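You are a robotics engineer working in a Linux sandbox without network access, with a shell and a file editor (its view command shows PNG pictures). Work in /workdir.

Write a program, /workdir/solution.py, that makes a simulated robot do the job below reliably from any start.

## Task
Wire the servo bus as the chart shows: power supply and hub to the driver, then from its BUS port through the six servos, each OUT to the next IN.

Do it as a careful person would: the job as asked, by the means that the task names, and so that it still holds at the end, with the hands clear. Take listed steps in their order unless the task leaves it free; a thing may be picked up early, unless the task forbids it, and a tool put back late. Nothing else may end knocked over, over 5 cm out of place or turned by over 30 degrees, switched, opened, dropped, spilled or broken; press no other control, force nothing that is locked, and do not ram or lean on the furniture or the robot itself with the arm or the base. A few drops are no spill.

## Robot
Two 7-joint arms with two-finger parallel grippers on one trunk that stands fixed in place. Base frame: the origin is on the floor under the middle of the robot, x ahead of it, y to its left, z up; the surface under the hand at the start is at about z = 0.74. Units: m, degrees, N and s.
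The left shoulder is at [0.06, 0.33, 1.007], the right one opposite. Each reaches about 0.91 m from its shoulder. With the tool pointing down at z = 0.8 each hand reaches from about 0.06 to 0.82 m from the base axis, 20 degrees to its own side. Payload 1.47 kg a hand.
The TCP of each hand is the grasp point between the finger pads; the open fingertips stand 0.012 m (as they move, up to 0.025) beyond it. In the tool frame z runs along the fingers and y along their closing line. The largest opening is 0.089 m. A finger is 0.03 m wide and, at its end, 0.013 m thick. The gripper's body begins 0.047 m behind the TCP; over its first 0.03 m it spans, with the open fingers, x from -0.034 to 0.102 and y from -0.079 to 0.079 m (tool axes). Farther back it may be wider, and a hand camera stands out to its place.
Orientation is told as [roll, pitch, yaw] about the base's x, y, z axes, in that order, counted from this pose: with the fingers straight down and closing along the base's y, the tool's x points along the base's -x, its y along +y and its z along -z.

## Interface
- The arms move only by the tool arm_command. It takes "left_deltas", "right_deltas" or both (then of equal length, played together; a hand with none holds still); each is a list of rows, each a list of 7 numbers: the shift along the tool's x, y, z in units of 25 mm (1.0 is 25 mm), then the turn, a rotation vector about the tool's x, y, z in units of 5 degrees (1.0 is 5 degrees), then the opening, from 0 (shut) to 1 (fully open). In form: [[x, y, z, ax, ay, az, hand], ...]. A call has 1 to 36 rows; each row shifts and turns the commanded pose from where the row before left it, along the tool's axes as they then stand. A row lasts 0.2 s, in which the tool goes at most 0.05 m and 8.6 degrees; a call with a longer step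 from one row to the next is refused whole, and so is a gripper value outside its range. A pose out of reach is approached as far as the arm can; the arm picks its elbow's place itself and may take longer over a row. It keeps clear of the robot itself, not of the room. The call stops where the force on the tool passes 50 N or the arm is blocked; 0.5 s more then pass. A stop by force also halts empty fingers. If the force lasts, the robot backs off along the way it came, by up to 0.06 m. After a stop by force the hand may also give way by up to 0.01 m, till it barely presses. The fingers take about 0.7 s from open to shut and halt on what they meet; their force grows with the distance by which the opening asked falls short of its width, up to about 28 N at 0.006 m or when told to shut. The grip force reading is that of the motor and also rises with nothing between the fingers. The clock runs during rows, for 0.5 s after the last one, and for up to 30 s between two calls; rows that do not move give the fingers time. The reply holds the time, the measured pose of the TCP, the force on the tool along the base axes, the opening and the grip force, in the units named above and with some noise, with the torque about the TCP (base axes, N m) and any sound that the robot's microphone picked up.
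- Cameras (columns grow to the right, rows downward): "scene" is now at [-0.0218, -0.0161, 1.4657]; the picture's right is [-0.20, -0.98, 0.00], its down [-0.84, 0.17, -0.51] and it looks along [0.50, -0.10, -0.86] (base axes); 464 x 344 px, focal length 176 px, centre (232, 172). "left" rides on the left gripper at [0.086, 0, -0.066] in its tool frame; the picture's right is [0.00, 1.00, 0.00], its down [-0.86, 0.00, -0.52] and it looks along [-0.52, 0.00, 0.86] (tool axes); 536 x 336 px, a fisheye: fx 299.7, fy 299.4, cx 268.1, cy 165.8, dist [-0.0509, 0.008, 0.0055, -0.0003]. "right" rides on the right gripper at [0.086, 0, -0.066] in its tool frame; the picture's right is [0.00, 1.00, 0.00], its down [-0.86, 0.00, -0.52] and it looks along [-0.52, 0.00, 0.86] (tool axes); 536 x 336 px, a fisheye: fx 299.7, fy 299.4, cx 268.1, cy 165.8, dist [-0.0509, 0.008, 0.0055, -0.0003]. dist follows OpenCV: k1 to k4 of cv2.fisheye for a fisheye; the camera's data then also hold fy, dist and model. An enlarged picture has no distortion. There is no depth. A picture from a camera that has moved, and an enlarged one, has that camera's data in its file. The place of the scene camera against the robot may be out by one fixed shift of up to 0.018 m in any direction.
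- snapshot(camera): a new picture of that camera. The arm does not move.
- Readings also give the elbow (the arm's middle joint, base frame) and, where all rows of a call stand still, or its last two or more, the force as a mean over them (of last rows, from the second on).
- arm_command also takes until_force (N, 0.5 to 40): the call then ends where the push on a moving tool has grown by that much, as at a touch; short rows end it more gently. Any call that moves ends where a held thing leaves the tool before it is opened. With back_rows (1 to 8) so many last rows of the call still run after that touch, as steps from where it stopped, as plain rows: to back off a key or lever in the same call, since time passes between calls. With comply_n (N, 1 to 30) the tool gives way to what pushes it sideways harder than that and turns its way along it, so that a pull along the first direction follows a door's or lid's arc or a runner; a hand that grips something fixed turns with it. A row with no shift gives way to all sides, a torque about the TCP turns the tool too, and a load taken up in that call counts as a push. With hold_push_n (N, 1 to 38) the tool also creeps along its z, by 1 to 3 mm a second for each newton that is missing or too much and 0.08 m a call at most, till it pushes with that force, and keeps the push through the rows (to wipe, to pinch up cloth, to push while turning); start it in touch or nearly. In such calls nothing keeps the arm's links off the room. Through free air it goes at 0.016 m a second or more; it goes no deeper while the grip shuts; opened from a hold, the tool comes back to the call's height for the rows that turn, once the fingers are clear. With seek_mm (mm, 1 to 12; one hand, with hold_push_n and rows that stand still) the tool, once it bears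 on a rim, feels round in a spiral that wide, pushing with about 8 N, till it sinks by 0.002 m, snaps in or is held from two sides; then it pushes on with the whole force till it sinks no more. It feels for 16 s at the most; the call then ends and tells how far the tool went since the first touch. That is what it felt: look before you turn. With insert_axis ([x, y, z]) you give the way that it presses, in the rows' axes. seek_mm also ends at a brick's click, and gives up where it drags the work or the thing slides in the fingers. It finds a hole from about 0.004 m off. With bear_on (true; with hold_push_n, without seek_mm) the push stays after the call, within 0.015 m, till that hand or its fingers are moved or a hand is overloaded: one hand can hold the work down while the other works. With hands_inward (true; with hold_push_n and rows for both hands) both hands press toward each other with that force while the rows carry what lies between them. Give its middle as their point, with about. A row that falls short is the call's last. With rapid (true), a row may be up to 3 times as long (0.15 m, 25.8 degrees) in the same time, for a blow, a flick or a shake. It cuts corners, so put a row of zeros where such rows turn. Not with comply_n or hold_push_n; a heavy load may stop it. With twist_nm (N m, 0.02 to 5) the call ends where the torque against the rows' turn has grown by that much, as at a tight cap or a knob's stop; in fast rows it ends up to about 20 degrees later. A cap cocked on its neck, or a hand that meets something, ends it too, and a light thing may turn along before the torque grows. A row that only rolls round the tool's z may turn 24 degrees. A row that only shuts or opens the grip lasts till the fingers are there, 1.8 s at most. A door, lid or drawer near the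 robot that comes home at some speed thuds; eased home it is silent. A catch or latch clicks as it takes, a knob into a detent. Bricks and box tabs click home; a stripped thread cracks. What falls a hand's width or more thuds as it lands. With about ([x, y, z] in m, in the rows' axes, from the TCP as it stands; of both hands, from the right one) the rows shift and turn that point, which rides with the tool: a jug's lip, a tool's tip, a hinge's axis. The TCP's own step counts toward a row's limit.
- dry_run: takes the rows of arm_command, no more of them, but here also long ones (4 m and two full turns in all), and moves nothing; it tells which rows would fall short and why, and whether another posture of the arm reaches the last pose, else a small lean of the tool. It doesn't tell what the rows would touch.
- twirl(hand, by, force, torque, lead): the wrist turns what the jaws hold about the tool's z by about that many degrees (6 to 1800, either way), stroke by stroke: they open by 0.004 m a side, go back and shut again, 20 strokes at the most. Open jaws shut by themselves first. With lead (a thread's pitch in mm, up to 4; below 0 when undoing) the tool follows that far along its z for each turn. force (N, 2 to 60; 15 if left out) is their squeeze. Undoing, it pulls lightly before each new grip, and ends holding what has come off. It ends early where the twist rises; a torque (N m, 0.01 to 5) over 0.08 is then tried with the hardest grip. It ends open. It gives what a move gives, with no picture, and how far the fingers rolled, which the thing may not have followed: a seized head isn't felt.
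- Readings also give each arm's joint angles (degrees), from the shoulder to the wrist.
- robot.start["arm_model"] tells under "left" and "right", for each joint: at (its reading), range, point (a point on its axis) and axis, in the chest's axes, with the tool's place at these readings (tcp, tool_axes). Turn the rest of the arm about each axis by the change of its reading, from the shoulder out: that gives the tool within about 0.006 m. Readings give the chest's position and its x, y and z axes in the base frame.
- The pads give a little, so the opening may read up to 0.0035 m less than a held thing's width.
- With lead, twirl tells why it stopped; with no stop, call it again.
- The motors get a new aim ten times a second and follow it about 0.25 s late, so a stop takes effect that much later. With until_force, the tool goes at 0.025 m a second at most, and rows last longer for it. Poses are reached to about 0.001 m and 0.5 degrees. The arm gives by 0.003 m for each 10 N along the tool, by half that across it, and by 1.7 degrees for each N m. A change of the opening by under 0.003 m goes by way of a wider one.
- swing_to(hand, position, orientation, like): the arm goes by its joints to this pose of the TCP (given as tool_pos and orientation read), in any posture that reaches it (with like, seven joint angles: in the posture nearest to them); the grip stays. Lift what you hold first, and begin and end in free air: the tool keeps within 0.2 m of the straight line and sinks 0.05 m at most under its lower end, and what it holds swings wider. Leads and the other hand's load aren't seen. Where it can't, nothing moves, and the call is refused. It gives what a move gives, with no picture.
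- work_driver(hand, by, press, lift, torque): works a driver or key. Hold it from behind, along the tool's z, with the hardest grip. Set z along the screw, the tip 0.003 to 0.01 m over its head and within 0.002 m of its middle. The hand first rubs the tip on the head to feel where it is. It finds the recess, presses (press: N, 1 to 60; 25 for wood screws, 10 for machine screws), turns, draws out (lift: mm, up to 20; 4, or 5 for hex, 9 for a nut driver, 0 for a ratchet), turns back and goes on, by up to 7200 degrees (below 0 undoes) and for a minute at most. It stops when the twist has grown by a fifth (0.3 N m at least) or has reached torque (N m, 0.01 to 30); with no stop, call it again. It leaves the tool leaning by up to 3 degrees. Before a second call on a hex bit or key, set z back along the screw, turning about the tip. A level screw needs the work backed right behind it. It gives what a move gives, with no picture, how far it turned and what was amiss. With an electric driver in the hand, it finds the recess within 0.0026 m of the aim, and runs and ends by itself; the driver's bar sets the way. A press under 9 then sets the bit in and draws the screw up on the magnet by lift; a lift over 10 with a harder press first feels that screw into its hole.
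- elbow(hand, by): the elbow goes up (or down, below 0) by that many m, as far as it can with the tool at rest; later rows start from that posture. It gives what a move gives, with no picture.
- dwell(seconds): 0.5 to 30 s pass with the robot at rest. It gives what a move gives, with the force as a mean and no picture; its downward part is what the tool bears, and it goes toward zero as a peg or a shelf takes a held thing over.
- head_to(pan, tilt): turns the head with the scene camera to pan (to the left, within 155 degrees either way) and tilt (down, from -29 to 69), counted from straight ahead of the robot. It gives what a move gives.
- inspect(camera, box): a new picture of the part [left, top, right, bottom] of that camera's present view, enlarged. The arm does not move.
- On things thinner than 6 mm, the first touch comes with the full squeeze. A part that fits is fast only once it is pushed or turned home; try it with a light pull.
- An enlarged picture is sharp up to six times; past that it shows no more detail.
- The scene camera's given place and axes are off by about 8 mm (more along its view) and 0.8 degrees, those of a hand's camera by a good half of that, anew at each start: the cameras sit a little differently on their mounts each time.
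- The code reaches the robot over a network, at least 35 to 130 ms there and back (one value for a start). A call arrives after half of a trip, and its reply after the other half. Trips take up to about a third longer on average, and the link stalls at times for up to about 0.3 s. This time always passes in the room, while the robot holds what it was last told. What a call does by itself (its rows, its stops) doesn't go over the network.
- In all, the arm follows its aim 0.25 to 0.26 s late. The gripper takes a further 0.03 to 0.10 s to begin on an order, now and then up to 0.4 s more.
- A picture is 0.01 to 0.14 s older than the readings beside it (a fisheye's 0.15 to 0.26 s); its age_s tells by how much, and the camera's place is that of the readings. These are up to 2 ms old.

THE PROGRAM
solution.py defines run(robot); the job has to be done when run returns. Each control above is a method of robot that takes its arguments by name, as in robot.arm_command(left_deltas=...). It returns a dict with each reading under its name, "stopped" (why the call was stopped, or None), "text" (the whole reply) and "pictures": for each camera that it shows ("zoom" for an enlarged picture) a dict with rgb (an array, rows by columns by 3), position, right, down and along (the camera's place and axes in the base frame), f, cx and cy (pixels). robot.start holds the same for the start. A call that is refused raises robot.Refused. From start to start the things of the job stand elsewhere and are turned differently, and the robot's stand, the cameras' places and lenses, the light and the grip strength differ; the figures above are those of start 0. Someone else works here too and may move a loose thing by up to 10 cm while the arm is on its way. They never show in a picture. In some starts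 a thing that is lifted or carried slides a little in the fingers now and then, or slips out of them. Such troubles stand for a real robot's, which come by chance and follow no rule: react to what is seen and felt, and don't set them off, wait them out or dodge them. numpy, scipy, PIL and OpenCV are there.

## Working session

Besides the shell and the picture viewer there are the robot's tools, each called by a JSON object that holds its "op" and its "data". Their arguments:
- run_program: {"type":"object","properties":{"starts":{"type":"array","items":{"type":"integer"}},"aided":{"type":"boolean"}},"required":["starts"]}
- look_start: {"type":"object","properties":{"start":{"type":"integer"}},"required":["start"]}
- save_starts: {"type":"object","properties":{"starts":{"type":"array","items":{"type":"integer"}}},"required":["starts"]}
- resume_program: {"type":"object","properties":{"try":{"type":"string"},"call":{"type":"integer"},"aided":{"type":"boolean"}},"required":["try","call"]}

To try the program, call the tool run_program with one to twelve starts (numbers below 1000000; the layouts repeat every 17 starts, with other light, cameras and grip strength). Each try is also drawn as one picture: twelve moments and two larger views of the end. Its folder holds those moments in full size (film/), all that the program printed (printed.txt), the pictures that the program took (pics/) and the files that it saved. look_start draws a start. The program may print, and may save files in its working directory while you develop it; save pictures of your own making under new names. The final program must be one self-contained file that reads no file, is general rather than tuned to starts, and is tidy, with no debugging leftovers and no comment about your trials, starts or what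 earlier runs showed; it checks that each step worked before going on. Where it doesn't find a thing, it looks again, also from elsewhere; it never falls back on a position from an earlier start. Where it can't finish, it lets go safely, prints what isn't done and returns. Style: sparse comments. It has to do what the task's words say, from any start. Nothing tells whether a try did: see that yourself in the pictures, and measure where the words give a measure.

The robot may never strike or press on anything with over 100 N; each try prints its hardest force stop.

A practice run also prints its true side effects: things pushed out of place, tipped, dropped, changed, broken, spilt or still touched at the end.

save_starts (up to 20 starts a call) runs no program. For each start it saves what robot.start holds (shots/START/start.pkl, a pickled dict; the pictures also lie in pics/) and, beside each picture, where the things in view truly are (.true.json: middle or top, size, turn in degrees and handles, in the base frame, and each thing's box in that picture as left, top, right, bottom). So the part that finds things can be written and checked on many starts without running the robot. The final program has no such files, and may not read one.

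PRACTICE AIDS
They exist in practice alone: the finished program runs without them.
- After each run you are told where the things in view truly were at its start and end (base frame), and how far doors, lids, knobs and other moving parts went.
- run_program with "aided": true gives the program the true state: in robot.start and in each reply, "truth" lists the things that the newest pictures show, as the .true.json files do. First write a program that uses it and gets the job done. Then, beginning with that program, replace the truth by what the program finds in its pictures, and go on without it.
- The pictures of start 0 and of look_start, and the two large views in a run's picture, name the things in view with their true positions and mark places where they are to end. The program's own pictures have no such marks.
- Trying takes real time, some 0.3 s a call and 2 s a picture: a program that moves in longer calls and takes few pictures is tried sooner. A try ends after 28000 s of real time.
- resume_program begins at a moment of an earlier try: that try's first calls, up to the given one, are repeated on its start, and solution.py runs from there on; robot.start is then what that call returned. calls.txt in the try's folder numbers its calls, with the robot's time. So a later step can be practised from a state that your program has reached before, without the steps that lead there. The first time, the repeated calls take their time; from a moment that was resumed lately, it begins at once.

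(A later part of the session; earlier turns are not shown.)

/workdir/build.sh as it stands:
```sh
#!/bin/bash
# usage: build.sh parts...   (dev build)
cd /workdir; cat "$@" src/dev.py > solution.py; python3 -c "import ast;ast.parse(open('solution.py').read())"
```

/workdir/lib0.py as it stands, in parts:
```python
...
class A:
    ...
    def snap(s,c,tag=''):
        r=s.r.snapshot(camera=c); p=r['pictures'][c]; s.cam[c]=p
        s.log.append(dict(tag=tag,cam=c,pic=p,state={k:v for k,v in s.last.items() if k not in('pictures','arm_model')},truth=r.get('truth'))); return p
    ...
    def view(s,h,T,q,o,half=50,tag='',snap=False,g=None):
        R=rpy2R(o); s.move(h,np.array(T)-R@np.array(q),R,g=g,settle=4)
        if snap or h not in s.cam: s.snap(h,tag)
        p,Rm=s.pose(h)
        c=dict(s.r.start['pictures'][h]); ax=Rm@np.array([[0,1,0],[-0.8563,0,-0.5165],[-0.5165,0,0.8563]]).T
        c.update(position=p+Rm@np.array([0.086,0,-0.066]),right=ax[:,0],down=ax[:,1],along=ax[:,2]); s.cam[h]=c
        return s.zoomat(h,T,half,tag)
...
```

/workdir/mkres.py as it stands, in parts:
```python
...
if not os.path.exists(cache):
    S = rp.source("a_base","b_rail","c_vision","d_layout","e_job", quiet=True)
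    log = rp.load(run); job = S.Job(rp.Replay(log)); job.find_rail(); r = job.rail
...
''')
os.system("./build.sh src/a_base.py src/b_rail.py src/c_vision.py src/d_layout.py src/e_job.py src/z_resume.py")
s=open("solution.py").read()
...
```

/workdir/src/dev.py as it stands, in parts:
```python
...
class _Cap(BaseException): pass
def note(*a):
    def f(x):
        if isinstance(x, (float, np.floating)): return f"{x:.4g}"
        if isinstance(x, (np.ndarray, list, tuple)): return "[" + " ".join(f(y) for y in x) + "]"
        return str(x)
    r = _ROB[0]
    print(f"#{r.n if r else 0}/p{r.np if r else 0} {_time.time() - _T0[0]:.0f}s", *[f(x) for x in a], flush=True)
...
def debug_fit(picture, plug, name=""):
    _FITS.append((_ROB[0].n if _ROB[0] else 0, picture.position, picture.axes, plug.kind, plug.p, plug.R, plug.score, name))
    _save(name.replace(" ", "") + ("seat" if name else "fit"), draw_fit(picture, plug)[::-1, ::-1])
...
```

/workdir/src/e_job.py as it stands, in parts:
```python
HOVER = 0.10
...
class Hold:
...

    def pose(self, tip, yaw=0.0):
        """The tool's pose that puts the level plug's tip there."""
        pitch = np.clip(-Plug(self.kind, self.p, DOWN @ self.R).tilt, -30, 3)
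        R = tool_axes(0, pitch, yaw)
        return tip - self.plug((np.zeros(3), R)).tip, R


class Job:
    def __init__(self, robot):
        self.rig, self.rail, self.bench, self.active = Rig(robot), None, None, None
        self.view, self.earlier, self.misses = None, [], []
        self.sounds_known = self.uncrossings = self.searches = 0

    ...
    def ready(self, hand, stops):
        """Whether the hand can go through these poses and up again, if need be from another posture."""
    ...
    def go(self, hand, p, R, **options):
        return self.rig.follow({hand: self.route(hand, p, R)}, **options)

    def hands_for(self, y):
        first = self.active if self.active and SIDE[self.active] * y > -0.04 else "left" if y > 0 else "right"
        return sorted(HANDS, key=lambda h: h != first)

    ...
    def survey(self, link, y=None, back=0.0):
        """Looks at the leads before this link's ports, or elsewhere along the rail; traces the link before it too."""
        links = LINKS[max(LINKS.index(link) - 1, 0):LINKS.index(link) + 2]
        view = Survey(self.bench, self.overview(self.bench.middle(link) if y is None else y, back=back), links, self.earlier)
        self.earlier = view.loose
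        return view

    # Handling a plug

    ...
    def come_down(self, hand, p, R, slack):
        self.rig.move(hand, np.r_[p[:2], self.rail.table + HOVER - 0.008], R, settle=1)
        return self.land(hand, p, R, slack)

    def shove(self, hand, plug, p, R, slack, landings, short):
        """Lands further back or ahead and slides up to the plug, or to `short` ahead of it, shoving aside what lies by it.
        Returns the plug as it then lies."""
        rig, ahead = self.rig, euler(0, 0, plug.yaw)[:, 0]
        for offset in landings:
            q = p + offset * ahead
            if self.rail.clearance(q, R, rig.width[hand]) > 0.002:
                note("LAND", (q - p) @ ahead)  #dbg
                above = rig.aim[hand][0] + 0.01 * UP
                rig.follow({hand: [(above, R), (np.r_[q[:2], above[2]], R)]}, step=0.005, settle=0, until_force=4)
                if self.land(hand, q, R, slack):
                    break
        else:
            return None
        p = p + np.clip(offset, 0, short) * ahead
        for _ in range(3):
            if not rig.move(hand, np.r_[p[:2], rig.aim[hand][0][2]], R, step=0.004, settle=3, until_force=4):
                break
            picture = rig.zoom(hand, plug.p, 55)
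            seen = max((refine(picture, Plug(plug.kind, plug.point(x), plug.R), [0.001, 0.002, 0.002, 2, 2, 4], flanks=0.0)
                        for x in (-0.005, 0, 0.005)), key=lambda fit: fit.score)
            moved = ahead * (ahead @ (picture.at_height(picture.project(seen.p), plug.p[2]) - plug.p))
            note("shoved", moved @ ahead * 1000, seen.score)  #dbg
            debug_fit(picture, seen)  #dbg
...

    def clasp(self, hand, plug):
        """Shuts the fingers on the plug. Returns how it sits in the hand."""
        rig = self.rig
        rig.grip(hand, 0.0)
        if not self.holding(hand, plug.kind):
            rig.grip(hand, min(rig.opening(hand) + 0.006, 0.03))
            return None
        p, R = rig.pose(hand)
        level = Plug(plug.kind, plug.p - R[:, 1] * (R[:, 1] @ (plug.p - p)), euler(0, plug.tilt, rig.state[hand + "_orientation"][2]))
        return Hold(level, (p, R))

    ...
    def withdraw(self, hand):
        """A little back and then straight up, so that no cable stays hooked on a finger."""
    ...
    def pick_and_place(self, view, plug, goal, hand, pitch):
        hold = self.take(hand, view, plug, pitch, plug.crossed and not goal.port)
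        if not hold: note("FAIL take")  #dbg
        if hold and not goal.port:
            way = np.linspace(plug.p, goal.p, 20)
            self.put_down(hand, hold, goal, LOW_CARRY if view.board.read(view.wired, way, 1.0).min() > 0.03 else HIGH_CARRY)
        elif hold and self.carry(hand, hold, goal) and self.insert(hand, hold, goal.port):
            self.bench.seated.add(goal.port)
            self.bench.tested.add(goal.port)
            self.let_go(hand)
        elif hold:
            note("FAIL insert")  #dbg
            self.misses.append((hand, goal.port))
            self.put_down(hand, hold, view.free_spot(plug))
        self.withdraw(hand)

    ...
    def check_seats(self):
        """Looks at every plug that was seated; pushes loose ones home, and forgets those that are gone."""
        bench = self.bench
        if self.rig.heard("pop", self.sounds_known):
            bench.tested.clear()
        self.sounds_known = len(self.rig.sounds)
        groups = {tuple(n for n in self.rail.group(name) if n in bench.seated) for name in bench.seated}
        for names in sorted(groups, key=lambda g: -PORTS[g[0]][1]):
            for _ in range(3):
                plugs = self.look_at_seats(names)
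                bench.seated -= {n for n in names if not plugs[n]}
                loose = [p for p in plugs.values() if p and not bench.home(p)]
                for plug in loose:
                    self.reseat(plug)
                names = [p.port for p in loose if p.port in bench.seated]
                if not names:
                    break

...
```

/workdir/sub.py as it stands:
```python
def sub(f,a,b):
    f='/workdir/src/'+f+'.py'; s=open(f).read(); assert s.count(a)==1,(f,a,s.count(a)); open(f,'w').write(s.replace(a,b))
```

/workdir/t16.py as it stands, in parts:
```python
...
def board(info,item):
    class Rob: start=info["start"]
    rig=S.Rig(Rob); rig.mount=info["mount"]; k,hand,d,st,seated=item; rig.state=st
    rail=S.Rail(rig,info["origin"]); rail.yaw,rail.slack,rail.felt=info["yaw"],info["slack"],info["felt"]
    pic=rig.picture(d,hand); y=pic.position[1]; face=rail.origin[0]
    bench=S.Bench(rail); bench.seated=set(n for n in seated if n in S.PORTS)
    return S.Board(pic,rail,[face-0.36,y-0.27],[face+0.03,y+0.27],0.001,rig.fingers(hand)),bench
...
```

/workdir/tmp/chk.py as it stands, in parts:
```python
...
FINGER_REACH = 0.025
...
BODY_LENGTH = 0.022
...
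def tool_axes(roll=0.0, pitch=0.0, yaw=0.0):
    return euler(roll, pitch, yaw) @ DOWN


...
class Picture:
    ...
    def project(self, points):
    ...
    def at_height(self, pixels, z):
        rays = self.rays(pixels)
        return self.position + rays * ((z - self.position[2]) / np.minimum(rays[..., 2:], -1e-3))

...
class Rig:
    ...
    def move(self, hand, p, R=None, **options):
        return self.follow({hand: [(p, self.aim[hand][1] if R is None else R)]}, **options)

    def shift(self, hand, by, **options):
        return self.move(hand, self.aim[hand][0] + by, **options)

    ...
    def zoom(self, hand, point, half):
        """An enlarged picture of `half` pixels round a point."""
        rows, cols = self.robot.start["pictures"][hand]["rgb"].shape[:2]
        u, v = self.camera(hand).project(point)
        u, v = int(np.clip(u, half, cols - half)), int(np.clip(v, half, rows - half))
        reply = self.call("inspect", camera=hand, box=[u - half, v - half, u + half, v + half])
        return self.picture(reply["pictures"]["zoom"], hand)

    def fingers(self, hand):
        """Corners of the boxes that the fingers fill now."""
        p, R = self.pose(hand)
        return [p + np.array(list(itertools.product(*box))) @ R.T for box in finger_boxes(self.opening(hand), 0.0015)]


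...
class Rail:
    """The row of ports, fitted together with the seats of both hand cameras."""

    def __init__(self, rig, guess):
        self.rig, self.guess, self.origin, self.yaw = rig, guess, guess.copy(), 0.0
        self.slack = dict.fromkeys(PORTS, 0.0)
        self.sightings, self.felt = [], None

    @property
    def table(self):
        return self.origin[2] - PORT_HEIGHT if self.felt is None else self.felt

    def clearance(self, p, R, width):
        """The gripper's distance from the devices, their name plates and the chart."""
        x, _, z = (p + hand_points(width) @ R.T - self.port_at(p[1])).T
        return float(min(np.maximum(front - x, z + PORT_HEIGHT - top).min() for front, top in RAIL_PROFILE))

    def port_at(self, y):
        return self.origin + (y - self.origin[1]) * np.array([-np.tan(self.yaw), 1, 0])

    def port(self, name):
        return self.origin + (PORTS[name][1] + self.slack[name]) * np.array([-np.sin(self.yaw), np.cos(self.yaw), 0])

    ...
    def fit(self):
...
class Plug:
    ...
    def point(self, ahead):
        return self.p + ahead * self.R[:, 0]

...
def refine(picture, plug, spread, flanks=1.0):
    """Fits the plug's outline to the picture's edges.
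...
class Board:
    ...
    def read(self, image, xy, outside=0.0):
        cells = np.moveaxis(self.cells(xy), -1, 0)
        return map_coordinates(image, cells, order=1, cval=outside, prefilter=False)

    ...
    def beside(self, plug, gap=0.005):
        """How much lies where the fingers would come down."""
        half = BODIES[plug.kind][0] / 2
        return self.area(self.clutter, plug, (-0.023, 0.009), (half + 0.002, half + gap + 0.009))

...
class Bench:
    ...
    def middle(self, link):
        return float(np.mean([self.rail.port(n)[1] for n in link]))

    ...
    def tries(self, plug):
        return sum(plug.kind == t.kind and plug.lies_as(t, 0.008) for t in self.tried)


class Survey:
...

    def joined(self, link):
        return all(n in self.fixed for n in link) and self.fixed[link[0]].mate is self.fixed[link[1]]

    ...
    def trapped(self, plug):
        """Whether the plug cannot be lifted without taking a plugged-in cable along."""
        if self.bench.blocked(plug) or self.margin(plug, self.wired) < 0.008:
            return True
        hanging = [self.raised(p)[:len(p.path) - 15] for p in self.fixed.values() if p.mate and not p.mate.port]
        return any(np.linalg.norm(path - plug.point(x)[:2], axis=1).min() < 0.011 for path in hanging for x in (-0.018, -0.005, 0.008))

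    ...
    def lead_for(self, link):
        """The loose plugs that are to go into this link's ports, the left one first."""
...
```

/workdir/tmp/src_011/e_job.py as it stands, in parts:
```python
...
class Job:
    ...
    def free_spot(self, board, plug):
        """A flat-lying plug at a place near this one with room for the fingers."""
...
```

```bash
cd /workdir; cp -r src tmp/src_027; cat > t33.py <<'E'
from sub import sub
sub('e_job','''    def pose(self, tip, yaw=0.0):''','''    @property
    def nose_free(self):
        """Whether the fingers stay behind the body's front, so that the plug can go into a port."""
        return ([-0.015, 0, FINGER_REACH] - self.p) @ self.R[:, 0] < BODY_LENGTH / 2

    def pose(self, tip, yaw=0.0):''')
sub('e_job','''        self.view, self.earlier, self.misses = None, [], []
''','''        self.view, self.earlier, self.misses, self.untaken = None, [], [], None
''')
sub('e_job','''        self.earlier = view.loose
''','''        self.earlier = view.loose
        if self.untaken:
            view.recount(self.untaken)
''')
old=open('src/e_job.py').read()
a=old.index("        p = p + np.clip(offset, 0, short) * ahead\n"); b=old.index("    def clasp(")
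sub('e_job',old[a:b],'''        past = np.clip(offset, 0, short)
        for _ in range(3):
            if not rig.move(hand, np.r_[(p + past * ahead)[:2], rig.aim[hand][0][2]], R, step=0.004, settle=3, until_force=4):
                return None
            picture = rig.zoom(hand, plug.point(-0.006), 75)
            seen = max((refine(picture, Plug(plug.kind, plug.point(x), plug.R), [0.001, 0.002, 0.002, 2, 2, 4], flanks=0.0)
                        for x in np.arange(-0.02, 0.011, 0.005)), key=lambda fit: fit.score)
            moved = ahead @ (picture.at_height(picture.project(seen.p), plug.p[2]) - plug.p)
            note("shoved", moved * 1000, seen.score)  #dbg
            debug_fit(picture, seen)  #dbg
            p, plug = p + moved * ahead, Plug(plug.kind, plug.p + moved * ahead, plug.R)
            if seen.score < 0.68 or short or not 0.0015 < abs(moved) < 0.008:
                break
        return plug if seen.score > 0.68 and -0.008 < past - moved < 0.026 else None

''')
sub('e_job','''        Returns the plug as it then lies."""''','''        Returns the plug as it then lies, if enough of it is between the fingers."""''')
sub('e_job','''        if not hold: note("FAIL take")  #dbg
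''','''        self.untaken = None if hold else plug
        if not hold: note("FAIL take")  #dbg
        if hold and goal.port and not hold.nose_free:
            note("=== front grip")  #dbg
            goal = view.free_spot(plug)
''')
sub('e_job','''        bench = self.bench
        view, self.view = self.view or self.survey(link), None
''','''        bench, y = self.bench, self.bench.middle(link)
        if self.untaken:
            y = np.clip(y, self.untaken.p[1] - 0.12, self.untaken.p[1] + 0.12)
        view, self.view = self.view or self.survey(link, y), None
''')
sub('d_layout','''    def joined(self, link):''','''    def recount(self, untaken):
        """A plug that a failed try only pushed along, and left crowded, keeps its count of tries."""
        near = [p for p in self.loose if p.kind == untaken.kind and np.linalg.norm(p.p - untaken.p) < 0.035]
        plug = min(near, key=lambda p: np.linalg.norm(p.p - untaken.p), default=None)
        if plug and self.board.beside(plug) > 30:
            self.bench.tried += [plug] * (self.bench.tries(untaken) - self.bench.tries(plug))

    def joined(self, link):''')
E
python3 t33.py; grep -n "self.survey(" src/e_job.py
for d in runs/0{19,20,21,27}_*; do s=${d##*start}; [ -f $d/printed.txt ] && echo "$((s%17)) $d LAND $(grep -c LAND $d/printed.txt) FAIL $(grep -c 'FAIL take' $d/printed.txt) $(grep -E 'LAND|FAIL take' $d/printed.txt | sed -E 's/\/p.*//' | tr '\n' ' ' | cut -c1-90)"; done | sort -n; ls runs | cut -d_ -f1 | uniq -c | tr '\n' ' '
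```

```text
632:            self.view = self.survey(link, y, back)
643:            closer = self.survey(link, plug.p[1])
662:        view, self.view = self.view or self.survey(link, y), None
670:                view = self.survey(link, y, 0.04)
0 runs/021_start119 LAND 0 FAIL 0 
0 runs/027_start136 LAND 2 FAIL 0 #193 #355 
1 runs/020_start52 LAND 0 FAIL 0 
1 runs/021_start120 LAND 0 FAIL 0 
1 runs/027_start137 LAND 0 FAIL 0 
2 runs/019_start36 LAND 1 FAIL 0 #371 
2 runs/020_start53 LAND 0 FAIL 0 
2 runs/021_start121 LAND 0 FAIL 0 
2 runs/027_start138 LAND 1 FAIL 0 #295 
3 runs/020_start54 LAND 3 FAIL 0 #85 #163 #182 
3 runs/021_start122 LAND 0 FAIL 0 
3 runs/027_start139 LAND 10 FAIL 4 #161 #163 #215 #217 #219 #221 #233 #254 #258 #269 #273 #285 #289 #301 
4 runs/020_start55 LAND 0 FAIL 0 
4 runs/021_start123 LAND 0 FAIL 0 
4 runs/027_start140 LAND 0 FAIL 0 
5 runs/020_start56 LAND 1 FAIL 0 #149 
5 runs/027_start141 LAND 1 FAIL 0 #409 
6 runs/020_start57 LAND 1 FAIL 0 #383 
6 runs/027_start142 LAND 0 FAIL 0 
7 runs/020_start58 LAND 0 FAIL 0 
7 runs/027_start143 LAND 0 FAIL 0 
8 runs/019_start25 LAND 0 FAIL 0 
8 runs/027_start144 LAND 0 FAIL 0 
9 runs/020_start60 LAND 0 FAIL 0 
9 runs/027_start145 LAND 0 FAIL 0 
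10 runs/021_start112 LAND 0 FAIL 0 
11 runs/021_start113 LAND 0 FAIL 0 
12 runs/021_start114 LAND 0 FAIL 0 
13 runs/020_start47 LAND 1 FAIL 0 #234 
13 runs/021_start115 LAND 0 FAIL 0 
14 runs/020_start48 LAND 0 FAIL 0 
14 runs/021_start116 LAND 0 FAIL 0 
15 runs/020_start49 LAND 1 FAIL 0 #351 
15 runs/021_start117 LAND 0 FAIL 0 
15 runs/027_start151 LAND 35 FAIL 36 #102 #178 #180 #182 #184 #197 #220 #252 #292 #296 #306 #310 #320 #324 #334 #338 #348 #352 
16 runs/020_start50 LAND 0 FAIL 0 
16 runs/021_start118 LAND 0 FAIL 0 
16 runs/027_start152 LAND 1 FAIL 0 #212 
      1 002       1 003       1 004       1 005       1 006       3 007       1 008       1 009       1 010       4 011       6 012       1 013      12 014      12 015      12 016       2 019      12 020      12 021      12 022       1 023       1 024       6 025       6 026      12 027 
```

```bash
cd /workdir; cat src/stress.py; cat st.py endv.py
```

```text
_RNG = [None]
def _rng(job):
    if _RNG[0] is None:
        _RNG[0] = np.random.default_rng(int(abs(job.rail.origin[0] * 1e7)) % 100000)
        job._pull_after = LINKS[_RNG[0].integers(2, 8)]
    return _RNG[0]
_carry, _wire = Job.carry, Job.wire
def _carry2(self, hand, hold, goal, height=HIGH_CARRY):
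    r, rig = _rng(self), self.rig
    if rig.opening(hand) > 0.006 and r.random() < 0.14:
        up, across, last = self.carry_route(rig.aim[hand], hold, goal, height); t = min(r.uniform(0, 1.25), 1)
        mid = (up[0] + t * (across[0] - up[0]), up[1] @ turn(t * rotvec_of(up[1].T @ across[1])))
        rig.follow({hand: [up, mid]}, step=0.005, settle=0, until_force=4)
        note("=== INJECT drop", round(t, 2))
        rig.grip(hand, 0.03); rig.call("dwell", seconds=1.0); rig.grip(hand, 0.0)
        return False
    return _carry(self, hand, hold, goal, height)
def _wire2(self, link):
    _wire(self, link); r = _rng(self)
    if link == self._pull_after:
        self._pull_after = None
        name = sorted(self.bench.seated)[r.integers(len(self.bench.seated))]
        note("=== INJECT pull", name)
        hand, hold = self.grip_seated(self.bench.in_port(name))
        if hold:
            self.back_out(hand, hold, self.rail.port(name)); self.let_go(hand); self.withdraw(hand); self.view = None
Job.carry, Job.wire = _carry2, _wire2
import re,sys,glob,pickle,numpy as np
for r in sorted(glob.glob(f"runs/{sys.argv[1]}_*")):
    T=open(r+"/printed.txt").read().split("\n"); out=[]
    for l in T:
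        m=re.match(r"#(\d+)/.* hold \[(.*)\] -> \[(.*)\] tilt (\S+) (\S+) (\S+) covered (\S+)",l)
        if m:
            d=np.array(m[3].split(),float)-np.array(m[2].split(),float); dt=float(m[5])-float(m[4])
            if np.linalg.norm(d)>2.2 or abs(dt)>8 or float(m[6])<0.65: out.append(f"#{m[1]} d{d.round(1).tolist()} dt {dt:.0f} s {float(m[6]):.2f}")
        m=re.match(r"#(\d+)/.* pushed \[(.*)\] of",l)
        if m:
            d=np.array(m[2].split(),float)
            if abs(d[1])>1.5 or abs(d[2])>2.2: out.append(f"#{m[1]} push {d.round(1).tolist()}")
        m=re.match(r"#(\d+)/.* seat (.*) \[(.*)\] yaw (\S+) tilt (\S+) score (\S+)",l)
        if m and (abs(float(m[4]))>3 or float(m[3].split()[0])>2.2 or float(m[6])<0.7): out.append(f"#{m[1]} seat {m[2]} gap {float(m[3].split()[0]):.1f} yaw {float(m[4]):.0f} s {float(m[6]):.2f}")
    log=pickle.load(open(r+"/log.pkl","rb")); k=0; F=[]
    for n,kw,rep in log[1:]:
        if "refused" in rep: continue
        k+=1
        if "left_ft_force" in rep and kw.get("until_force")!=15:
            f=max(np.linalg.norm(rep[h+"_ft_force"]) for h in ("left","right"))
            if f>6 and not(log[k-1][1].get("until_force")==15): F.append(f"#{k}:{f:.0f}N")
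    print(r[5:],"; ".join(out),"|"," ".join(F[:12]))
"""endv.py runprefix: last overview of the rail per run, stitched from the final seat pictures"""
import sys,glob,cv2,numpy as np
from mont import mont
ims=[]
for r in sorted(glob.glob(f"runs/{sys.argv[1]}_*"),key=lambda r:int(r.split("start")[1])):
    im=cv2.imread(sorted(glob.glob(r+"/film/*.png"))[-1]); 
    f=im.astype(int); teal=(f[...,1]-f[...,2]>35)&(abs(f[...,0]-f[...,1])<25)
    v,u=np.median(np.argwhere(teal),0).astype(int); w=int(im.shape[1]/464*58)
    c=im[max(v-w//4,0):v+w*3//4,max(u-w,0):u+int(w*2.8)]
    c=cv2.resize(c,(760,200),interpolation=cv2.INTER_CUBIC); cv2.putText(c,r.split("start")[1],(4,194),0,0.7,(0,255,255),2); ims.append(c)
print(im.shape)
mont(ims,"tmp/m.jpg",2)
```

```bash
cd /workdir; cat > src/z_crowd.py <<'E'

_wire = Job.wire
_DONE = set()
def _push(job, plug, other, rng):
    rig, rail = job.rig, job.rail
    d = (other.point(rng.uniform(-0.008, 0.008)) - plug.p) * [1, 1, 0]; way = np.linalg.norm(d); u = d / way
    yaw = (np.degrees(np.arctan2(u[1], u[0])) + 180) % 180 - 90
    R = tool_axes(0, 0, yaw); p = np.r_[plug.point(rng.uniform(-0.004, 0.002))[:2], rail.table + FINGER_REACH + 0.003]
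    a, b = p - 0.024 * u, p + (way - 0.025) * u
    stops = [(np.r_[a[:2], rail.table + HOVER], R), (a, R), (b, R)]
    for hand in job.hands_for(p[1]):
        if min(rail.clearance(*s, 0.001) for s in stops) > 0.004 and job.ready(hand, stops):
            rig.width[hand] = 0.001
            job.go(hand, *stops[0]); note("=== INJECT push", plug.p * 1000, other.p * 1000)
            if job.come_down(hand, a, R, 0.003):
                rig.move(hand, b, R, step=0.004, until_force=3); rig.shift(hand, -0.006 * u, step=0.004)
            job.withdraw(hand)
            return True
def _wire2(self, link):
    if len(_DONE) >= 5: raise _Cap()
    if link not in _DONE:
        _DONE.add(link)
        rng = np.random.default_rng(int(abs(self.rail.origin[0] * 1e7)) % 100000 + len(_DONE))
        view = self.view or self.survey(link); lead = view.lead_for(link) or ()
        pairs = [(p, q) for p in lead for q in view.loose if q is not p and 0.02 < np.linalg.norm(p.p - q.p) < 0.1 and not view.trapped(p) and not view.trapped(q)]
        pairs.sort(key=lambda o: np.linalg.norm(o[0].p - o[1].p) + 0.05 * (o[1] in lead) + rng.uniform(0, 0.02))
        for p, q in pairs:
            if _push(self, *((p, q) if rng.random() < 0.5 else (q, p)), rng): break
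        self.view = None
    _wire(self, link)
Job.wire = _wire2
E
./build.sh src/{a_base,b_rail,c_vision,d_layout,e_job,z_crowd}.py
```

```text
(no output)
```

{"op": "run_program", "data": {"starts": [151,139,136,152,138,141]}}

```text
start 151: the program ran to its end; ended at 892 s after 382 calls; force stops 0; side effects: none; picture: runs/028_start151/film.png
truly, at the start (base frame, m): power lead middle [0.339, 0.235, 0.743]; power plug middle [0.429, 0.251, 0.746], turned -95.0 degrees; power plug middle [0.425, 0.203, 0.746], turned -95.0 degrees; usb lead middle [0.465, 0.19, 0.743]; usb plug middle [0.556, 0.19, 0.746], turned -105.0 degrees; usb plug middle [0.544, 0.144, 0.746], turned -105.0 degrees; servo lead middle [0.452, 0.101, 0.743]; servo plug middle [0.523, 0.087, 0.746], turned -120.0 degrees; servo plug middle [0.499, 0.045, 0.746], turned -120.0 degrees; servo lead middle [0.484, -0.129, 0.743]; servo plug middle [0.533, -0.076, 0.746], turned -61.0 degrees; servo plug middle [0.556, -0.118, 0.746], turned -61.0 degrees; servo lead middle [0.341, -0.119, 0.743]; servo plug middle [0.411, -0.1, 0.746], turned -94.0 degrees; servo plug middle [0.408, -0.148, 0.746], turned -94.0 degrees; servo lead middle [0.419, -0.196, 0.743]
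truly, at the end (base frame, m): power lead middle [0.484, 0.197, 0.757]; power plug middle [0.564, 0.27, 0.774], turned -90.0 degrees; power plug middle [0.564, 0.125, 0.774], turned -90.0 degrees; usb lead middle [0.481, 0.147, 0.758]; usb plug middle [0.564, 0.19, 0.774], turned -90.0 degrees; usb plug middle [0.564, 0.085, 0.774], turned -90.0 degrees; servo lead middle [0.494, 0.012, 0.768]; servo plug middle [0.562, 0.045, 0.774], turned -90.0 degrees; servo plug middle [0.562, -0.021, 0.774], turned -91.0 degrees; servo lead middle [0.494, -0.078, 0.769]; servo plug middle [0.562, -0.049, 0.774], turned -90.0 degrees; servo plug middle [0.562, -0.109, 0.775], turned -92.0 degrees; servo lead middle [0.341, -0.119, 0.743]; servo plug middle [0.411, -0.1, 0.746], turned -94.0 degrees; servo plug middle [0.408, -0.148, 0.746], turned -94.0 degrees; servo lead middle [0.494, -0.167, 0.769]

start 139: the program ran to its end; ended at 992 s after 411 calls; force stops 0; side effects: none; picture: runs/028_start139/film.png
truly, at the start (base frame, m): power lead middle [0.381, 0.249, 0.743]; power plug middle [0.467, 0.277, 0.746], turned -87.0 degrees; power plug middle [0.469, 0.229, 0.746], turned -87.0 degrees; usb lead middle [0.418, 0.125, 0.743]; usb plug middle [0.505, 0.152, 0.746], turned -88.0 degrees; usb plug middle [0.506, 0.105, 0.746], turned -87.0 degrees; servo lead middle [0.383, 0.083, 0.744]; servo plug middle [0.451, 0.112, 0.746], turned -86.0 degrees; servo plug middle [0.453, 0.062, 0.746], turned -85.0 degrees; servo lead middle [0.469, 0.029, 0.743]; servo plug middle [0.534, 0.061, 0.746], turned -83.0 degrees; servo plug middle [0.54, 0.013, 0.746], turned -83.0 degrees; servo lead middle [0.457, -0.159, 0.743]; servo plug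 middle [0.516, -0.117, 0.746], turned -73.0 degrees; servo plug middle [0.53, -0.163, 0.746], turned -73.0 degrees; servo lead middle [0.407, -0.289, 0.743]
truly, at the end (base frame, m): power lead middle [0.484, 0.147, 0.757]; power plug middle [0.564, 0.22, 0.774], turned -90.0 degrees; power plug middle [0.564, 0.075, 0.774], turned -90.0 degrees; usb lead middle [0.48, 0.088, 0.758]; usb plug middle [0.563, 0.14, 0.774], turned -90.0 degrees; usb plug middle [0.563, 0.035, 0.774], turned -90.0 degrees; servo lead middle [0.3, 0.106, 0.743]; servo plug middle [0.371, 0.127, 0.746], turned -105.0 degrees; servo plug middle [0.353, 0.037, 0.746], turned -128.0 degrees; servo lead middle [0.494, -0.038, 0.768]; servo plug middle [0.562, -0.005, 0.774], turned -90.0 degrees; servo plug middle [0.562, -0.071, 0.775], turned -90.0 degrees; servo lead middle [0.494, -0.128, 0.769]; servo plug middle [0.562, -0.099, 0.774], turned -90.0 degrees; servo plug middle [0.562, -0.159, 0.774], turned -90.0 degrees; servo lead middle [0.494, -0.217, 0.77]

start 136: the program ran to its end; ended at 1239 s after 522 calls; force stops 0; side effects: none; picture: runs/028_start136/film.png
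truly, at the start (base frame, m): power lead middle [0.383, 0.282, 0.743]; power plug middle [0.474, 0.279, 0.746], turned -107.0 degrees; power plug middle [0.46, 0.233, 0.746], turned -107.0 degrees; usb lead middle [0.406, 0.162, 0.743]; usb plug middle [0.494, 0.185, 0.746], turned -91.0 degrees; usb plug middle [0.494, 0.137, 0.746], turned -91.0 degrees; servo lead middle [0.368, 0.125, 0.744]; servo plug middle [0.434, 0.157, 0.746], turned -83.0 degrees; servo plug middle [0.438, 0.108, 0.746], turned -83.0 degrees; servo lead middle [0.43, -0.034, 0.743]; servo plug middle [0.487, -0.025, 0.746], turned -80.0 degrees; servo plug middle [0.496, -0.072, 0.746], turned -80.0 degrees; servo lead middle [0.334, -0.085, 0.743]; servo plug middle [0.393, -0.042, 0.746], turned -73.0 degrees; servo plug middle [0.407, -0.088, 0.746], turned -73.0 degrees; servo lead middle [0.279, -0.169, 0.743]
truly, at the end (base frame, m): power lead middle [0.434, 0.247, 0.758]; power plug middle [0.514, 0.32, 0.774], turned -90.0 degrees; power plug middle [0.514, 0.175, 0.774], turned -90.0 degrees; usb lead middle [0.429, 0.187, 0.759]; usb plug middle [0.513, 0.24, 0.774], turned -90.0 degrees; usb plug middle [0.514, 0.135, 0.774], turned -90.0 degrees; servo lead middle [0.444, 0.063, 0.768]; servo plug middle [0.513, 0.095, 0.774], turned -90.0 degrees; servo plug middle [0.512, 0.029, 0.775], turned -91.0 degrees; servo lead middle [0.452, -0.007, 0.771]; servo plug middle [0.513, 0.001, 0.774], turned -90.0 degrees; servo plug middle [0.512, -0.059, 0.774], turned -91.0 degrees; servo lead middle [0.444, -0.117, 0.767]; servo plug middle [0.512, -0.087, 0.774], turned -90.0 degrees; servo plug middle [0.512, -0.147, 0.774], turned -90.0 degrees; servo lead middle [0.271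, -0.156, 0.743]

start 152: the program ran to its end; ended at 1076 s after 453 calls; force stops 0; side effects: none; picture: runs/028_start152/film.png
truly, at the start (base frame, m): power lead middle [0.529, 0.306, 0.743]; power plug middle [0.612, 0.343, 0.746], turned -81.0 degrees; power plug middle [0.619, 0.295, 0.746], turned -81.0 degrees; usb lead middle [0.609, 0.257, 0.742]; usb plug middle [0.703, 0.256, 0.746], turned -114.0 degrees; usb plug middle [0.684, 0.213, 0.746], turned -114.0 degrees; servo lead middle [0.633, 0.154, 0.743]; servo plug middle [0.706, 0.147, 0.746], turned -114.0 degrees; servo plug middle [0.686, 0.103, 0.746], turned -114.0 degrees; servo lead middle [0.622, -0.017, 0.743]; servo plug middle [0.67, 0.035, 0.746], turned -59.0 degrees; servo plug middle [0.695, -0.006, 0.746], turned -59.0 degrees; servo lead middle [0.525, -0.048, 0.743]; servo plug middle [0.598, -0.053, 0.746], turned -113.0 degrees; servo plug middle [0.579, -0.097, 0.746], turned -113.0 degrees; servo lead middle [0.608, -0.143, 0.743]
truly, at the end (base frame, m): power lead middle [0.634, 0.247, 0.758]; power plug middle [0.714, 0.32, 0.774], turned -90.0 degrees; power plug middle [0.714, 0.175, 0.775], turned -90.0 degrees; usb lead middle [0.63, 0.182, 0.759]; usb plug middle [0.714, 0.239, 0.774], turned -90.0 degrees; usb plug middle [0.714, 0.134, 0.774], turned -90.0 degrees; servo lead middle [0.646, 0.063, 0.762]; servo plug middle [0.712, 0.094, 0.774], turned -90.0 degrees; servo plug middle [0.711, 0.029, 0.772], turned -92.0 degrees; servo lead middle [0.645, -0.025, 0.767]; servo plug middle [0.713, 0.001, 0.774], turned -90.0 degrees; servo plug middle [0.712, -0.059, 0.774], turned -90.0 degrees; servo lead middle [0.465,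 -0.119, 0.743]; servo plug middle [0.531, -0.082, 0.746], turned -86.0 degrees; servo plug middle [0.534, -0.161, 0.746], turned -98.0 degrees; servo lead middle [0.644, -0.117, 0.768]

start 138: the program ran to its end; ended at 1382 s after 562 calls; force stops 0; side effects: none; picture: runs/028_start138/film.png
truly, at the start (base frame, m): power lead middle [0.308, 0.293, 0.743]; power plug middle [0.397, 0.313, 0.746], turned -93.0 degrees; power plug middle [0.395, 0.265, 0.746], turned -93.0 degrees; usb lead middle [0.33, 0.114, 0.743]; usb plug middle [0.389, 0.183, 0.746], turned -56.0 degrees; usb plug middle [0.416, 0.144, 0.746], turned -56.0 degrees; servo lead middle [0.422, 0.148, 0.743]; servo plug middle [0.487, 0.18, 0.746], turned -83.0 degrees; servo plug middle [0.494, 0.133, 0.746], turned -82.0 degrees; servo lead middle [0.352, -0.012, 0.743]; servo plug middle [0.422, 0.005, 0.746], turned -96.0 degrees; servo plug middle [0.417, -0.043, 0.746], turned -96.0 degrees; servo lead middle [0.382, -0.177, 0.743]; servo plug middle [0.432, -0.124, 0.746], turned -63.0 degrees; servo plug middle [0.454, -0.167, 0.746], turned -63.0 degrees; servo lead middle [0.31, -0.237, 0.743]
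truly, at the end (base frame, m): power lead middle [0.434, 0.197, 0.758]; power plug middle [0.514, 0.27, 0.774], turned -90.0 degrees; power plug middle [0.514, 0.125, 0.774], turned -90.0 degrees; usb lead middle [0.429, 0.138, 0.759]; usb plug middle [0.513, 0.19, 0.774], turned -90.0 degrees; usb plug middle [0.514, 0.085, 0.774], turned -90.0 degrees; servo lead middle [0.445, -0.165, 0.765]; servo plug middle [0.512, -0.137, 0.774], turned -90.0 degrees; servo plug middle [0.512, -0.197, 0.774], turned -90.0 degrees; servo lead middle [0.445, 0.01, 0.769]; servo plug middle [0.512, 0.045, 0.774], turned -90.0 degrees; servo plug middle [0.512, -0.021, 0.774], turned -90.0 degrees; servo lead middle [0.445, -0.078, 0.758]; servo plug middle [0.512, -0.05, 0.774], turned -88.0 degrees; servo plug middle [0.512, -0.108, 0.773], turned -94.0 degrees; servo lead middle [0.332, -0.059, 0.743]

start 141: the program ran to its end; ended at 899 s after 383 calls; force stops 0; side effects: none; picture: runs/028_start141/film.png
truly, at the start (base frame, m): power lead middle [0.485, 0.279, 0.743]; power plug middle [0.572, 0.302, 0.746], turned -91.0 degrees; power plug middle [0.572, 0.254, 0.746], turned -91.0 degrees; usb lead middle [0.488, 0.186, 0.743]; usb plug middle [0.573, 0.218, 0.746], turned -85.0 degrees; usb plug middle [0.577, 0.17, 0.746], turned -85.0 degrees; servo lead middle [0.496, 0.087, 0.743]; servo plug middle [0.554, 0.13, 0.746], turned -72.0 degrees; servo plug middle [0.569, 0.085, 0.746], turned -72.0 degrees; servo lead middle [0.566, 0.085, 0.743]; servo plug middle [0.63, 0.12, 0.746], turned -80.0 degrees; servo plug middle [0.638, 0.072, 0.746], turned -80.0 degrees; servo lead middle [0.579, -0.148, 0.743]; servo plug middle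 [0.641, -0.111, 0.746], turned -78.0 degrees; servo plug middle [0.651, -0.158, 0.746], turned -78.0 degrees; servo lead middle [0.436, -0.133, 0.743]
truly, at the end (base frame, m): power lead middle [0.584, 0.247, 0.758]; power plug middle [0.664, 0.32, 0.774], turned -90.0 degrees; power plug middle [0.664, 0.175, 0.774], turned -90.0 degrees; usb lead middle [0.579, 0.187, 0.759]; usb plug middle [0.664, 0.24, 0.774], turned -90.0 degrees; usb plug middle [0.664, 0.135, 0.774], turned -90.0 degrees; servo lead middle [0.518, 0.014, 0.743]; servo plug middle [0.478, 0.086, 0.746], turned 12.0 degrees; servo plug middle [0.572, 0.074, 0.746], turned -23.0 degrees; servo lead middle [0.596, 0.065, 0.758]; servo plug middle [0.663, 0.095, 0.774], turned -90.0 degrees; servo plug middle [0.66, 0.029, 0.773], turned -91.0 degrees; servo lead middle [0.594, -0.029, 0.768]; servo plug middle [0.662, 0.001, 0.774], turned -90.0 degrees; servo plug middle [0.662, -0.059, 0.774], turned -90.0 degrees; servo lead middle [0.594, -0.117, 0.768]
```

```bash
cd /workdir; cat > cw.sh <<'E'
for d in runs/$1_*; do echo "--- $d"; grep -E "===|FAIL|LAND|shoved|Trouble|Error|EASE|HOOK|heard|passed|sought" $d/printed.txt | sed -E 's/\/p[0-9]+ [0-9]+s//; s/([0-9]{2,})\.[0-9]+/\1/g; s/(\.[0-9]{3})[0-9]+/\1/g; s/ 74[0-9]\]/]/g; s/=== //; s/ trapped False//; s/ tries 0//; s/^#[0-9]+ (LAND|shoved|FAIL|heard|front|tow)/ \1/; s/heard: snap.*/SNAP/; s/(sought)[^;]*/\1/; s/INJECT push.*/INJECT/' | awk '/^#[0-9]+ INJECT/{printf "\n"} /./{printf "%s;",$0}'; echo; done
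E
chmod +x cw.sh; ./cw.sh 028
```

```text
--- runs/028_start136

#54 INJECT;#63 plug [492 137] 2 -> [439 25]; LAND -0.022; LAND -0.032; FAIL take;#77 plug [493 136] 0 -> [367 13] tries 1;#77 plug [494 155] 0 -> [439 241]; LAND -0.032; LAND -0.022; FAIL take;#91 plug [493 137] 0 -> [367 13] tries 1; tow [493 137] 0 at [469 137] 0 by [-114 104];#98 plug [493 136] 0 -> [367 13] tries 2;#98 plug [495 155] -2 -> [439 241] tries 1; tow [495 155] -2 at [401 165] -14 by [-116 86];#107 plug [493 136] 2 -> [439 61] tries 2; LAND -0.022; LAND -0.012; LAND -0.032; FAIL take;#123 plug [495 155] -8 -> [343 181] tries 2; LAND -0.032; LAND -0.022; FAIL take;#137 plug [431 173] -36 -> driver DC; SNAP;#157 plug [475 272] 26 -> supply OUT; SNAP;#178 plug [438 107] 8 -> [439 37];#194 plug [431 142] 28 -> [379 85];#210 plug [496 154] -8 -> [367 181] trapped True tries 3; tow [496 154] -8 at [429 165] -10 by [-81 3];#220 plug [416 157] -10 -> hub USB; LAND -0.022; shoved 2.008 0.787; shoved 1.221 0.796; SNAP;#246 plug [448 135] -40 -> driver USB; SNAP;
#267 INJECT;#277 plug [386 40] 38 -> [379 -28]; LAND -0.032; shoved 0.470 0.790;#297 plug [410 80] 36 -> [367 19]; LAND -0.022; LAND -0.032; shoved 0.455 0.780;#319 plug [380 94] 8 -> driver BUS; SNAP;#337 plug [387 17] -76 -> servo 1 IN; SNAP;
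#363 INJECT;#373 plug [382 -27] 12 -> [343 -35];#387 plug [492 -29] 24 -> [439 -59]; LAND -0.022; LAND -0.032; shoved 3.149 0.823; shoved -0.132 0.846;#412 plug [470 1.791] 4 -> servo 1 OUT; SNAP;#430 plug [446 -66] -38 -> servo 2 IN; SNAP;
#450 INJECT;#459 plug [355 -66] 20 -> [415 -159]; LAND 0.026; shoved 1.674 0.812; shoved -0.112 0.836;#481 plug [352 -38] 56 -> servo 2 OUT; SNAP;#502 plug [441 -168] -54 -> servo 3 IN; SNAP;
--- runs/028_start138

#54 INJECT;#63 plug [416 144] 10 -> [343 131];#79 plug [376 250] 16 -> [319 191];#93 plug [493 131] 6 -> [403 47];#108 plug [449 145] 14 -> [331 83];#122 plug [391 281] 8 -> driver DC; LAND -0.012; shoved -0.277 0.757; SNAP;#145 plug [410 303] 72 -> supply OUT; SNAP;
#167 INJECT;#178 plug [371 49] 38 -> [367 -12];#192 plug [368 85] 20 -> [367 47];#206 plug [319 190] -2 -> hub USB; SNAP;#225 plug [337 82] -96 -> driver USB; SNAP;
#250 INJECT;#259 plug [422 4.038] -6 -> driver BUS; SNAP;#277 plug [396 23] 24 -> [343 -5.962] trapped True; tow [396 23] 24 at [366 10] 19 by [-41 -17];#287 plug [369 -4.962] 6 -> [319 -17];#303 plug [332 -59] -116 -> servo 1 IN; SNAP;
#325 INJECT;#334 plug [421 -114] 34 -> servo 1 OUT; LAND -0.032; shoved 7.866 0.794; shoved 1.574 0.819; shoved 0.473 0.816; SNAP;#364 plug [418 -80] 22 -> [367 -121] trapped True; tow [418 -80] 22 at [390 -90] 20 by [-39 -16];#374 plug [387 -94] 22 -> [331 -133] trapped True tries 1; tow [387 -94] 22 at [353 -108] 21 by [-44 -14];#384 plug [323 -151] -120 -> servo 2 IN; SNAP;
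#408 INJECT;#418 plug [437 -72] 18 -> [355 -100] trapped True; tow [437 -72] 18 at [363 -89] 4.667 by [-82 -28];#429 plug [424 -83] 10 -> [355 -112] trapped True; tow [424 -83] 10 at [352 -91] -2 by [-81 7];#440 plug [423 -85] 8 -> [343 -88] trapped True tries 1; tow [423 -85] 8 at [343 -88] -4.003 by [-80 9];#451 plug [377 -178] -32 -> [355 -136];#465 plug [423 -86] -16 -> [343 -88] trapped True; tow [423 -86] -16 at [361 -63] -31 by [-68 22];#476 plug [310 -26] -14 -> [331 -208]; LAND -0.022; shoved 0.725 0.823;#497 plug [367 -143] -34 -> [367 -124];#511 plug [323 -30] 48 -> servo 2 OUT; SNAP;#532 plug [384 -129] -22 -> [343 -124] trapped True; tow [384 -129] -22 at [358 -119] -22 by [-41 17];#542 plug [374 -209] -80 -> servo 3 IN; SNAP;
--- runs/028_start139

#54 INJECT;#63 plug [540 11] 6 -> [429 -38];#77 plug [505 103] 2 -> [501 -62];#92 plug [455 143] 60 -> [501 9.628];#108 plug [462 243] 16 -> driver DC; SNAP;#127 plug [473 257] 70 -> supply OUT; SNAP;
#149 INJECT;#158 plug [502 9.628] -8 -> hub USB; SNAP;#177 plug [467 10] -56 -> [369 45] trapped True; tow [467 10] -56 at [407 85] -10 by [-86 35];#187 plug [418 105] -18 -> [369 129] trapped True; tow [418 105] -18 at [367 121] -22 by [-49 24];#197 plug [445 18] -62 -> driver USB; SNAP;#222 plug [433 -22] -30 -> driver BUS; LAND -0.022; shoved 4.854 0.842; shoved 1.93 0.828; shoved 1.489 0.825; SNAP;#250 plug [480 -87] -60 -> servo 1 IN; SNAP;
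#270 INJECT;#279 plug [528 -161] -8 -> servo 1 OUT; LAND -0.022; shoved 3.758 0.860; shoved 3.137 0.871; shoved 1.643 0.872; SNAP;#307 plug [546 -181] -22 -> servo 2 IN; SNAP;
#328 INJECT;#337 plug [478 -275] -14 -> servo 2 OUT; LAND -0.022; LAND -0.032; shoved 9.72 0.825; FAIL take;#353 plug [489 -275] -10 -> servo 2 OUT tries 1; tow [489 -275] -10 at [465 -270] -10 by [-48 4];#363 plug [442 -271] -8 -> servo 2 OUT; LAND -0.012; shoved 3.328 0.854; shoved 1.514 0.860; shoved 2.514 0.860; SNAP;#391 plug [480 -293] -64 -> servo 3 IN; SNAP;
--- runs/028_start141

#58 INJECT;#67 plug [575 170] 6 -> [493 145];#83 plug [548 241] 2 -> [493 193]; LAND -0.012; shoved 0.407 0.789;#103 plug [569 302] 0 -> supply OUT; SNAP;#121 plug [604 249] -34 -> driver DC; SNAP;
#141 INJECT;#148 plug [637 72] 10 -> [541 1.407];#162 plug [550 83] 6 -> [529 61];#178 plug [552 130] 8 -> [469 109];#192 plug [491 193] -2 -> hub USB; SNAP;#211 plug [524 125] -78 -> driver USB; SNAP;
#235 INJECT;#242 plug [607 99] 4 -> driver BUS; SNAP;#260 plug [533 80] 36 -> [481 55] trapped True; tow [533 80] 36 at [497 55] 42 by [-52 -37];#270 plug [468 1.907] -108 -> servo 1 IN; SNAP;#295 plug [642 -111] 12 -> servo 1 OUT; SNAP;#314 plug [627 -108] -42 -> servo 2 IN; SNAP;
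#334 INJECT;#343 plug [508 -149] -6 -> servo 2 OUT; SNAP;#362 plug [518 -203] -104 -> servo 3 IN; SNAP;
--- runs/028_start151

#54 INJECT;#63 plug [495 44] -32 -> [465 -0.483];#77 plug [542 142] -10 -> [369 95];#93 plug [536 181] -2 -> [405 131];#107 plug [416 219] -24 -> supply OUT; SNAP;#126 plug [359 151] -108 -> driver DC; SNAP;
#153 INJECT;#163 plug [484 68] 6 -> [465 47];#177 plug [444 106] -30 -> hub USB; SNAP;#195 plug [384 85] -62 -> driver USB; SNAP;
#218 INJECT;#229 plug [465 44] 26 -> [465 -29]; LAND -0.022; LAND -0.032; shoved 3.799 0.835; shoved 2.077 0.840; shoved 2.711 0.843;#255 plug [466 66] 24 -> driver BUS; SNAP;#273 plug [485 -37] -56 -> servo 1 IN; SNAP;#295 plug [533 -75] 28 -> servo 1 OUT; SNAP;#313 plug [555 -109] -6 -> servo 2 IN; SNAP;
#334 INJECT;#344 plug [489 -219] -38 -> servo 2 OUT; SNAP;#362 plug [469 -253] -72 -> servo 3 IN; SNAP;
--- runs/028_start152

#56 INJECT;#65 plug [686 102] -24 -> [628 48];#79 plug [683 212] -22 -> [580 157];#95 plug [654 242] -12 -> [544 193];#109 plug [623 296] -12 -> supply OUT; LAND -0.032; shoved 4.698 0.769; shoved 4.468 0.763; shoved 3.689 0.78; SNAP;#137 plug [681 272] -8 -> driver DC; SNAP;
#159 INJECT;#167 plug [642 122] 6 -> [628 96];#181 plug [543 193] 2 -> hub USB; SNAP;#200 plug [605 141] -52 -> driver USB; SNAP;
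#224 INJECT;#231 plug [695 -7.518] 30 -> [664 -76];#248 plug [670 33] 30 -> [676 -28];#264 plug [627 95] 0 -> driver BUS; SNAP;#282 plug [673 24] -30 -> servo 1 IN; SNAP;
#303 INJECT;#315 plug [579 -98] -24 -> [520 -167];#331 plug [583 -61] 8 -> [532 -83];#347 plug [608 -80] 16 -> servo 2 IN; SNAP;#365 plug [677 7.482] 28 -> servo 1 OUT; SNAP;
#385 INJECT;#394 plug [680 -175] 6 -> [652 -207]; LAND -0.032; shoved 1.079 0.831;#414 plug [683 -111] 12 -> servo 2 OUT; SNAP;#432 plug [703 -150] -8 -> servo 3 IN; SNAP;
```

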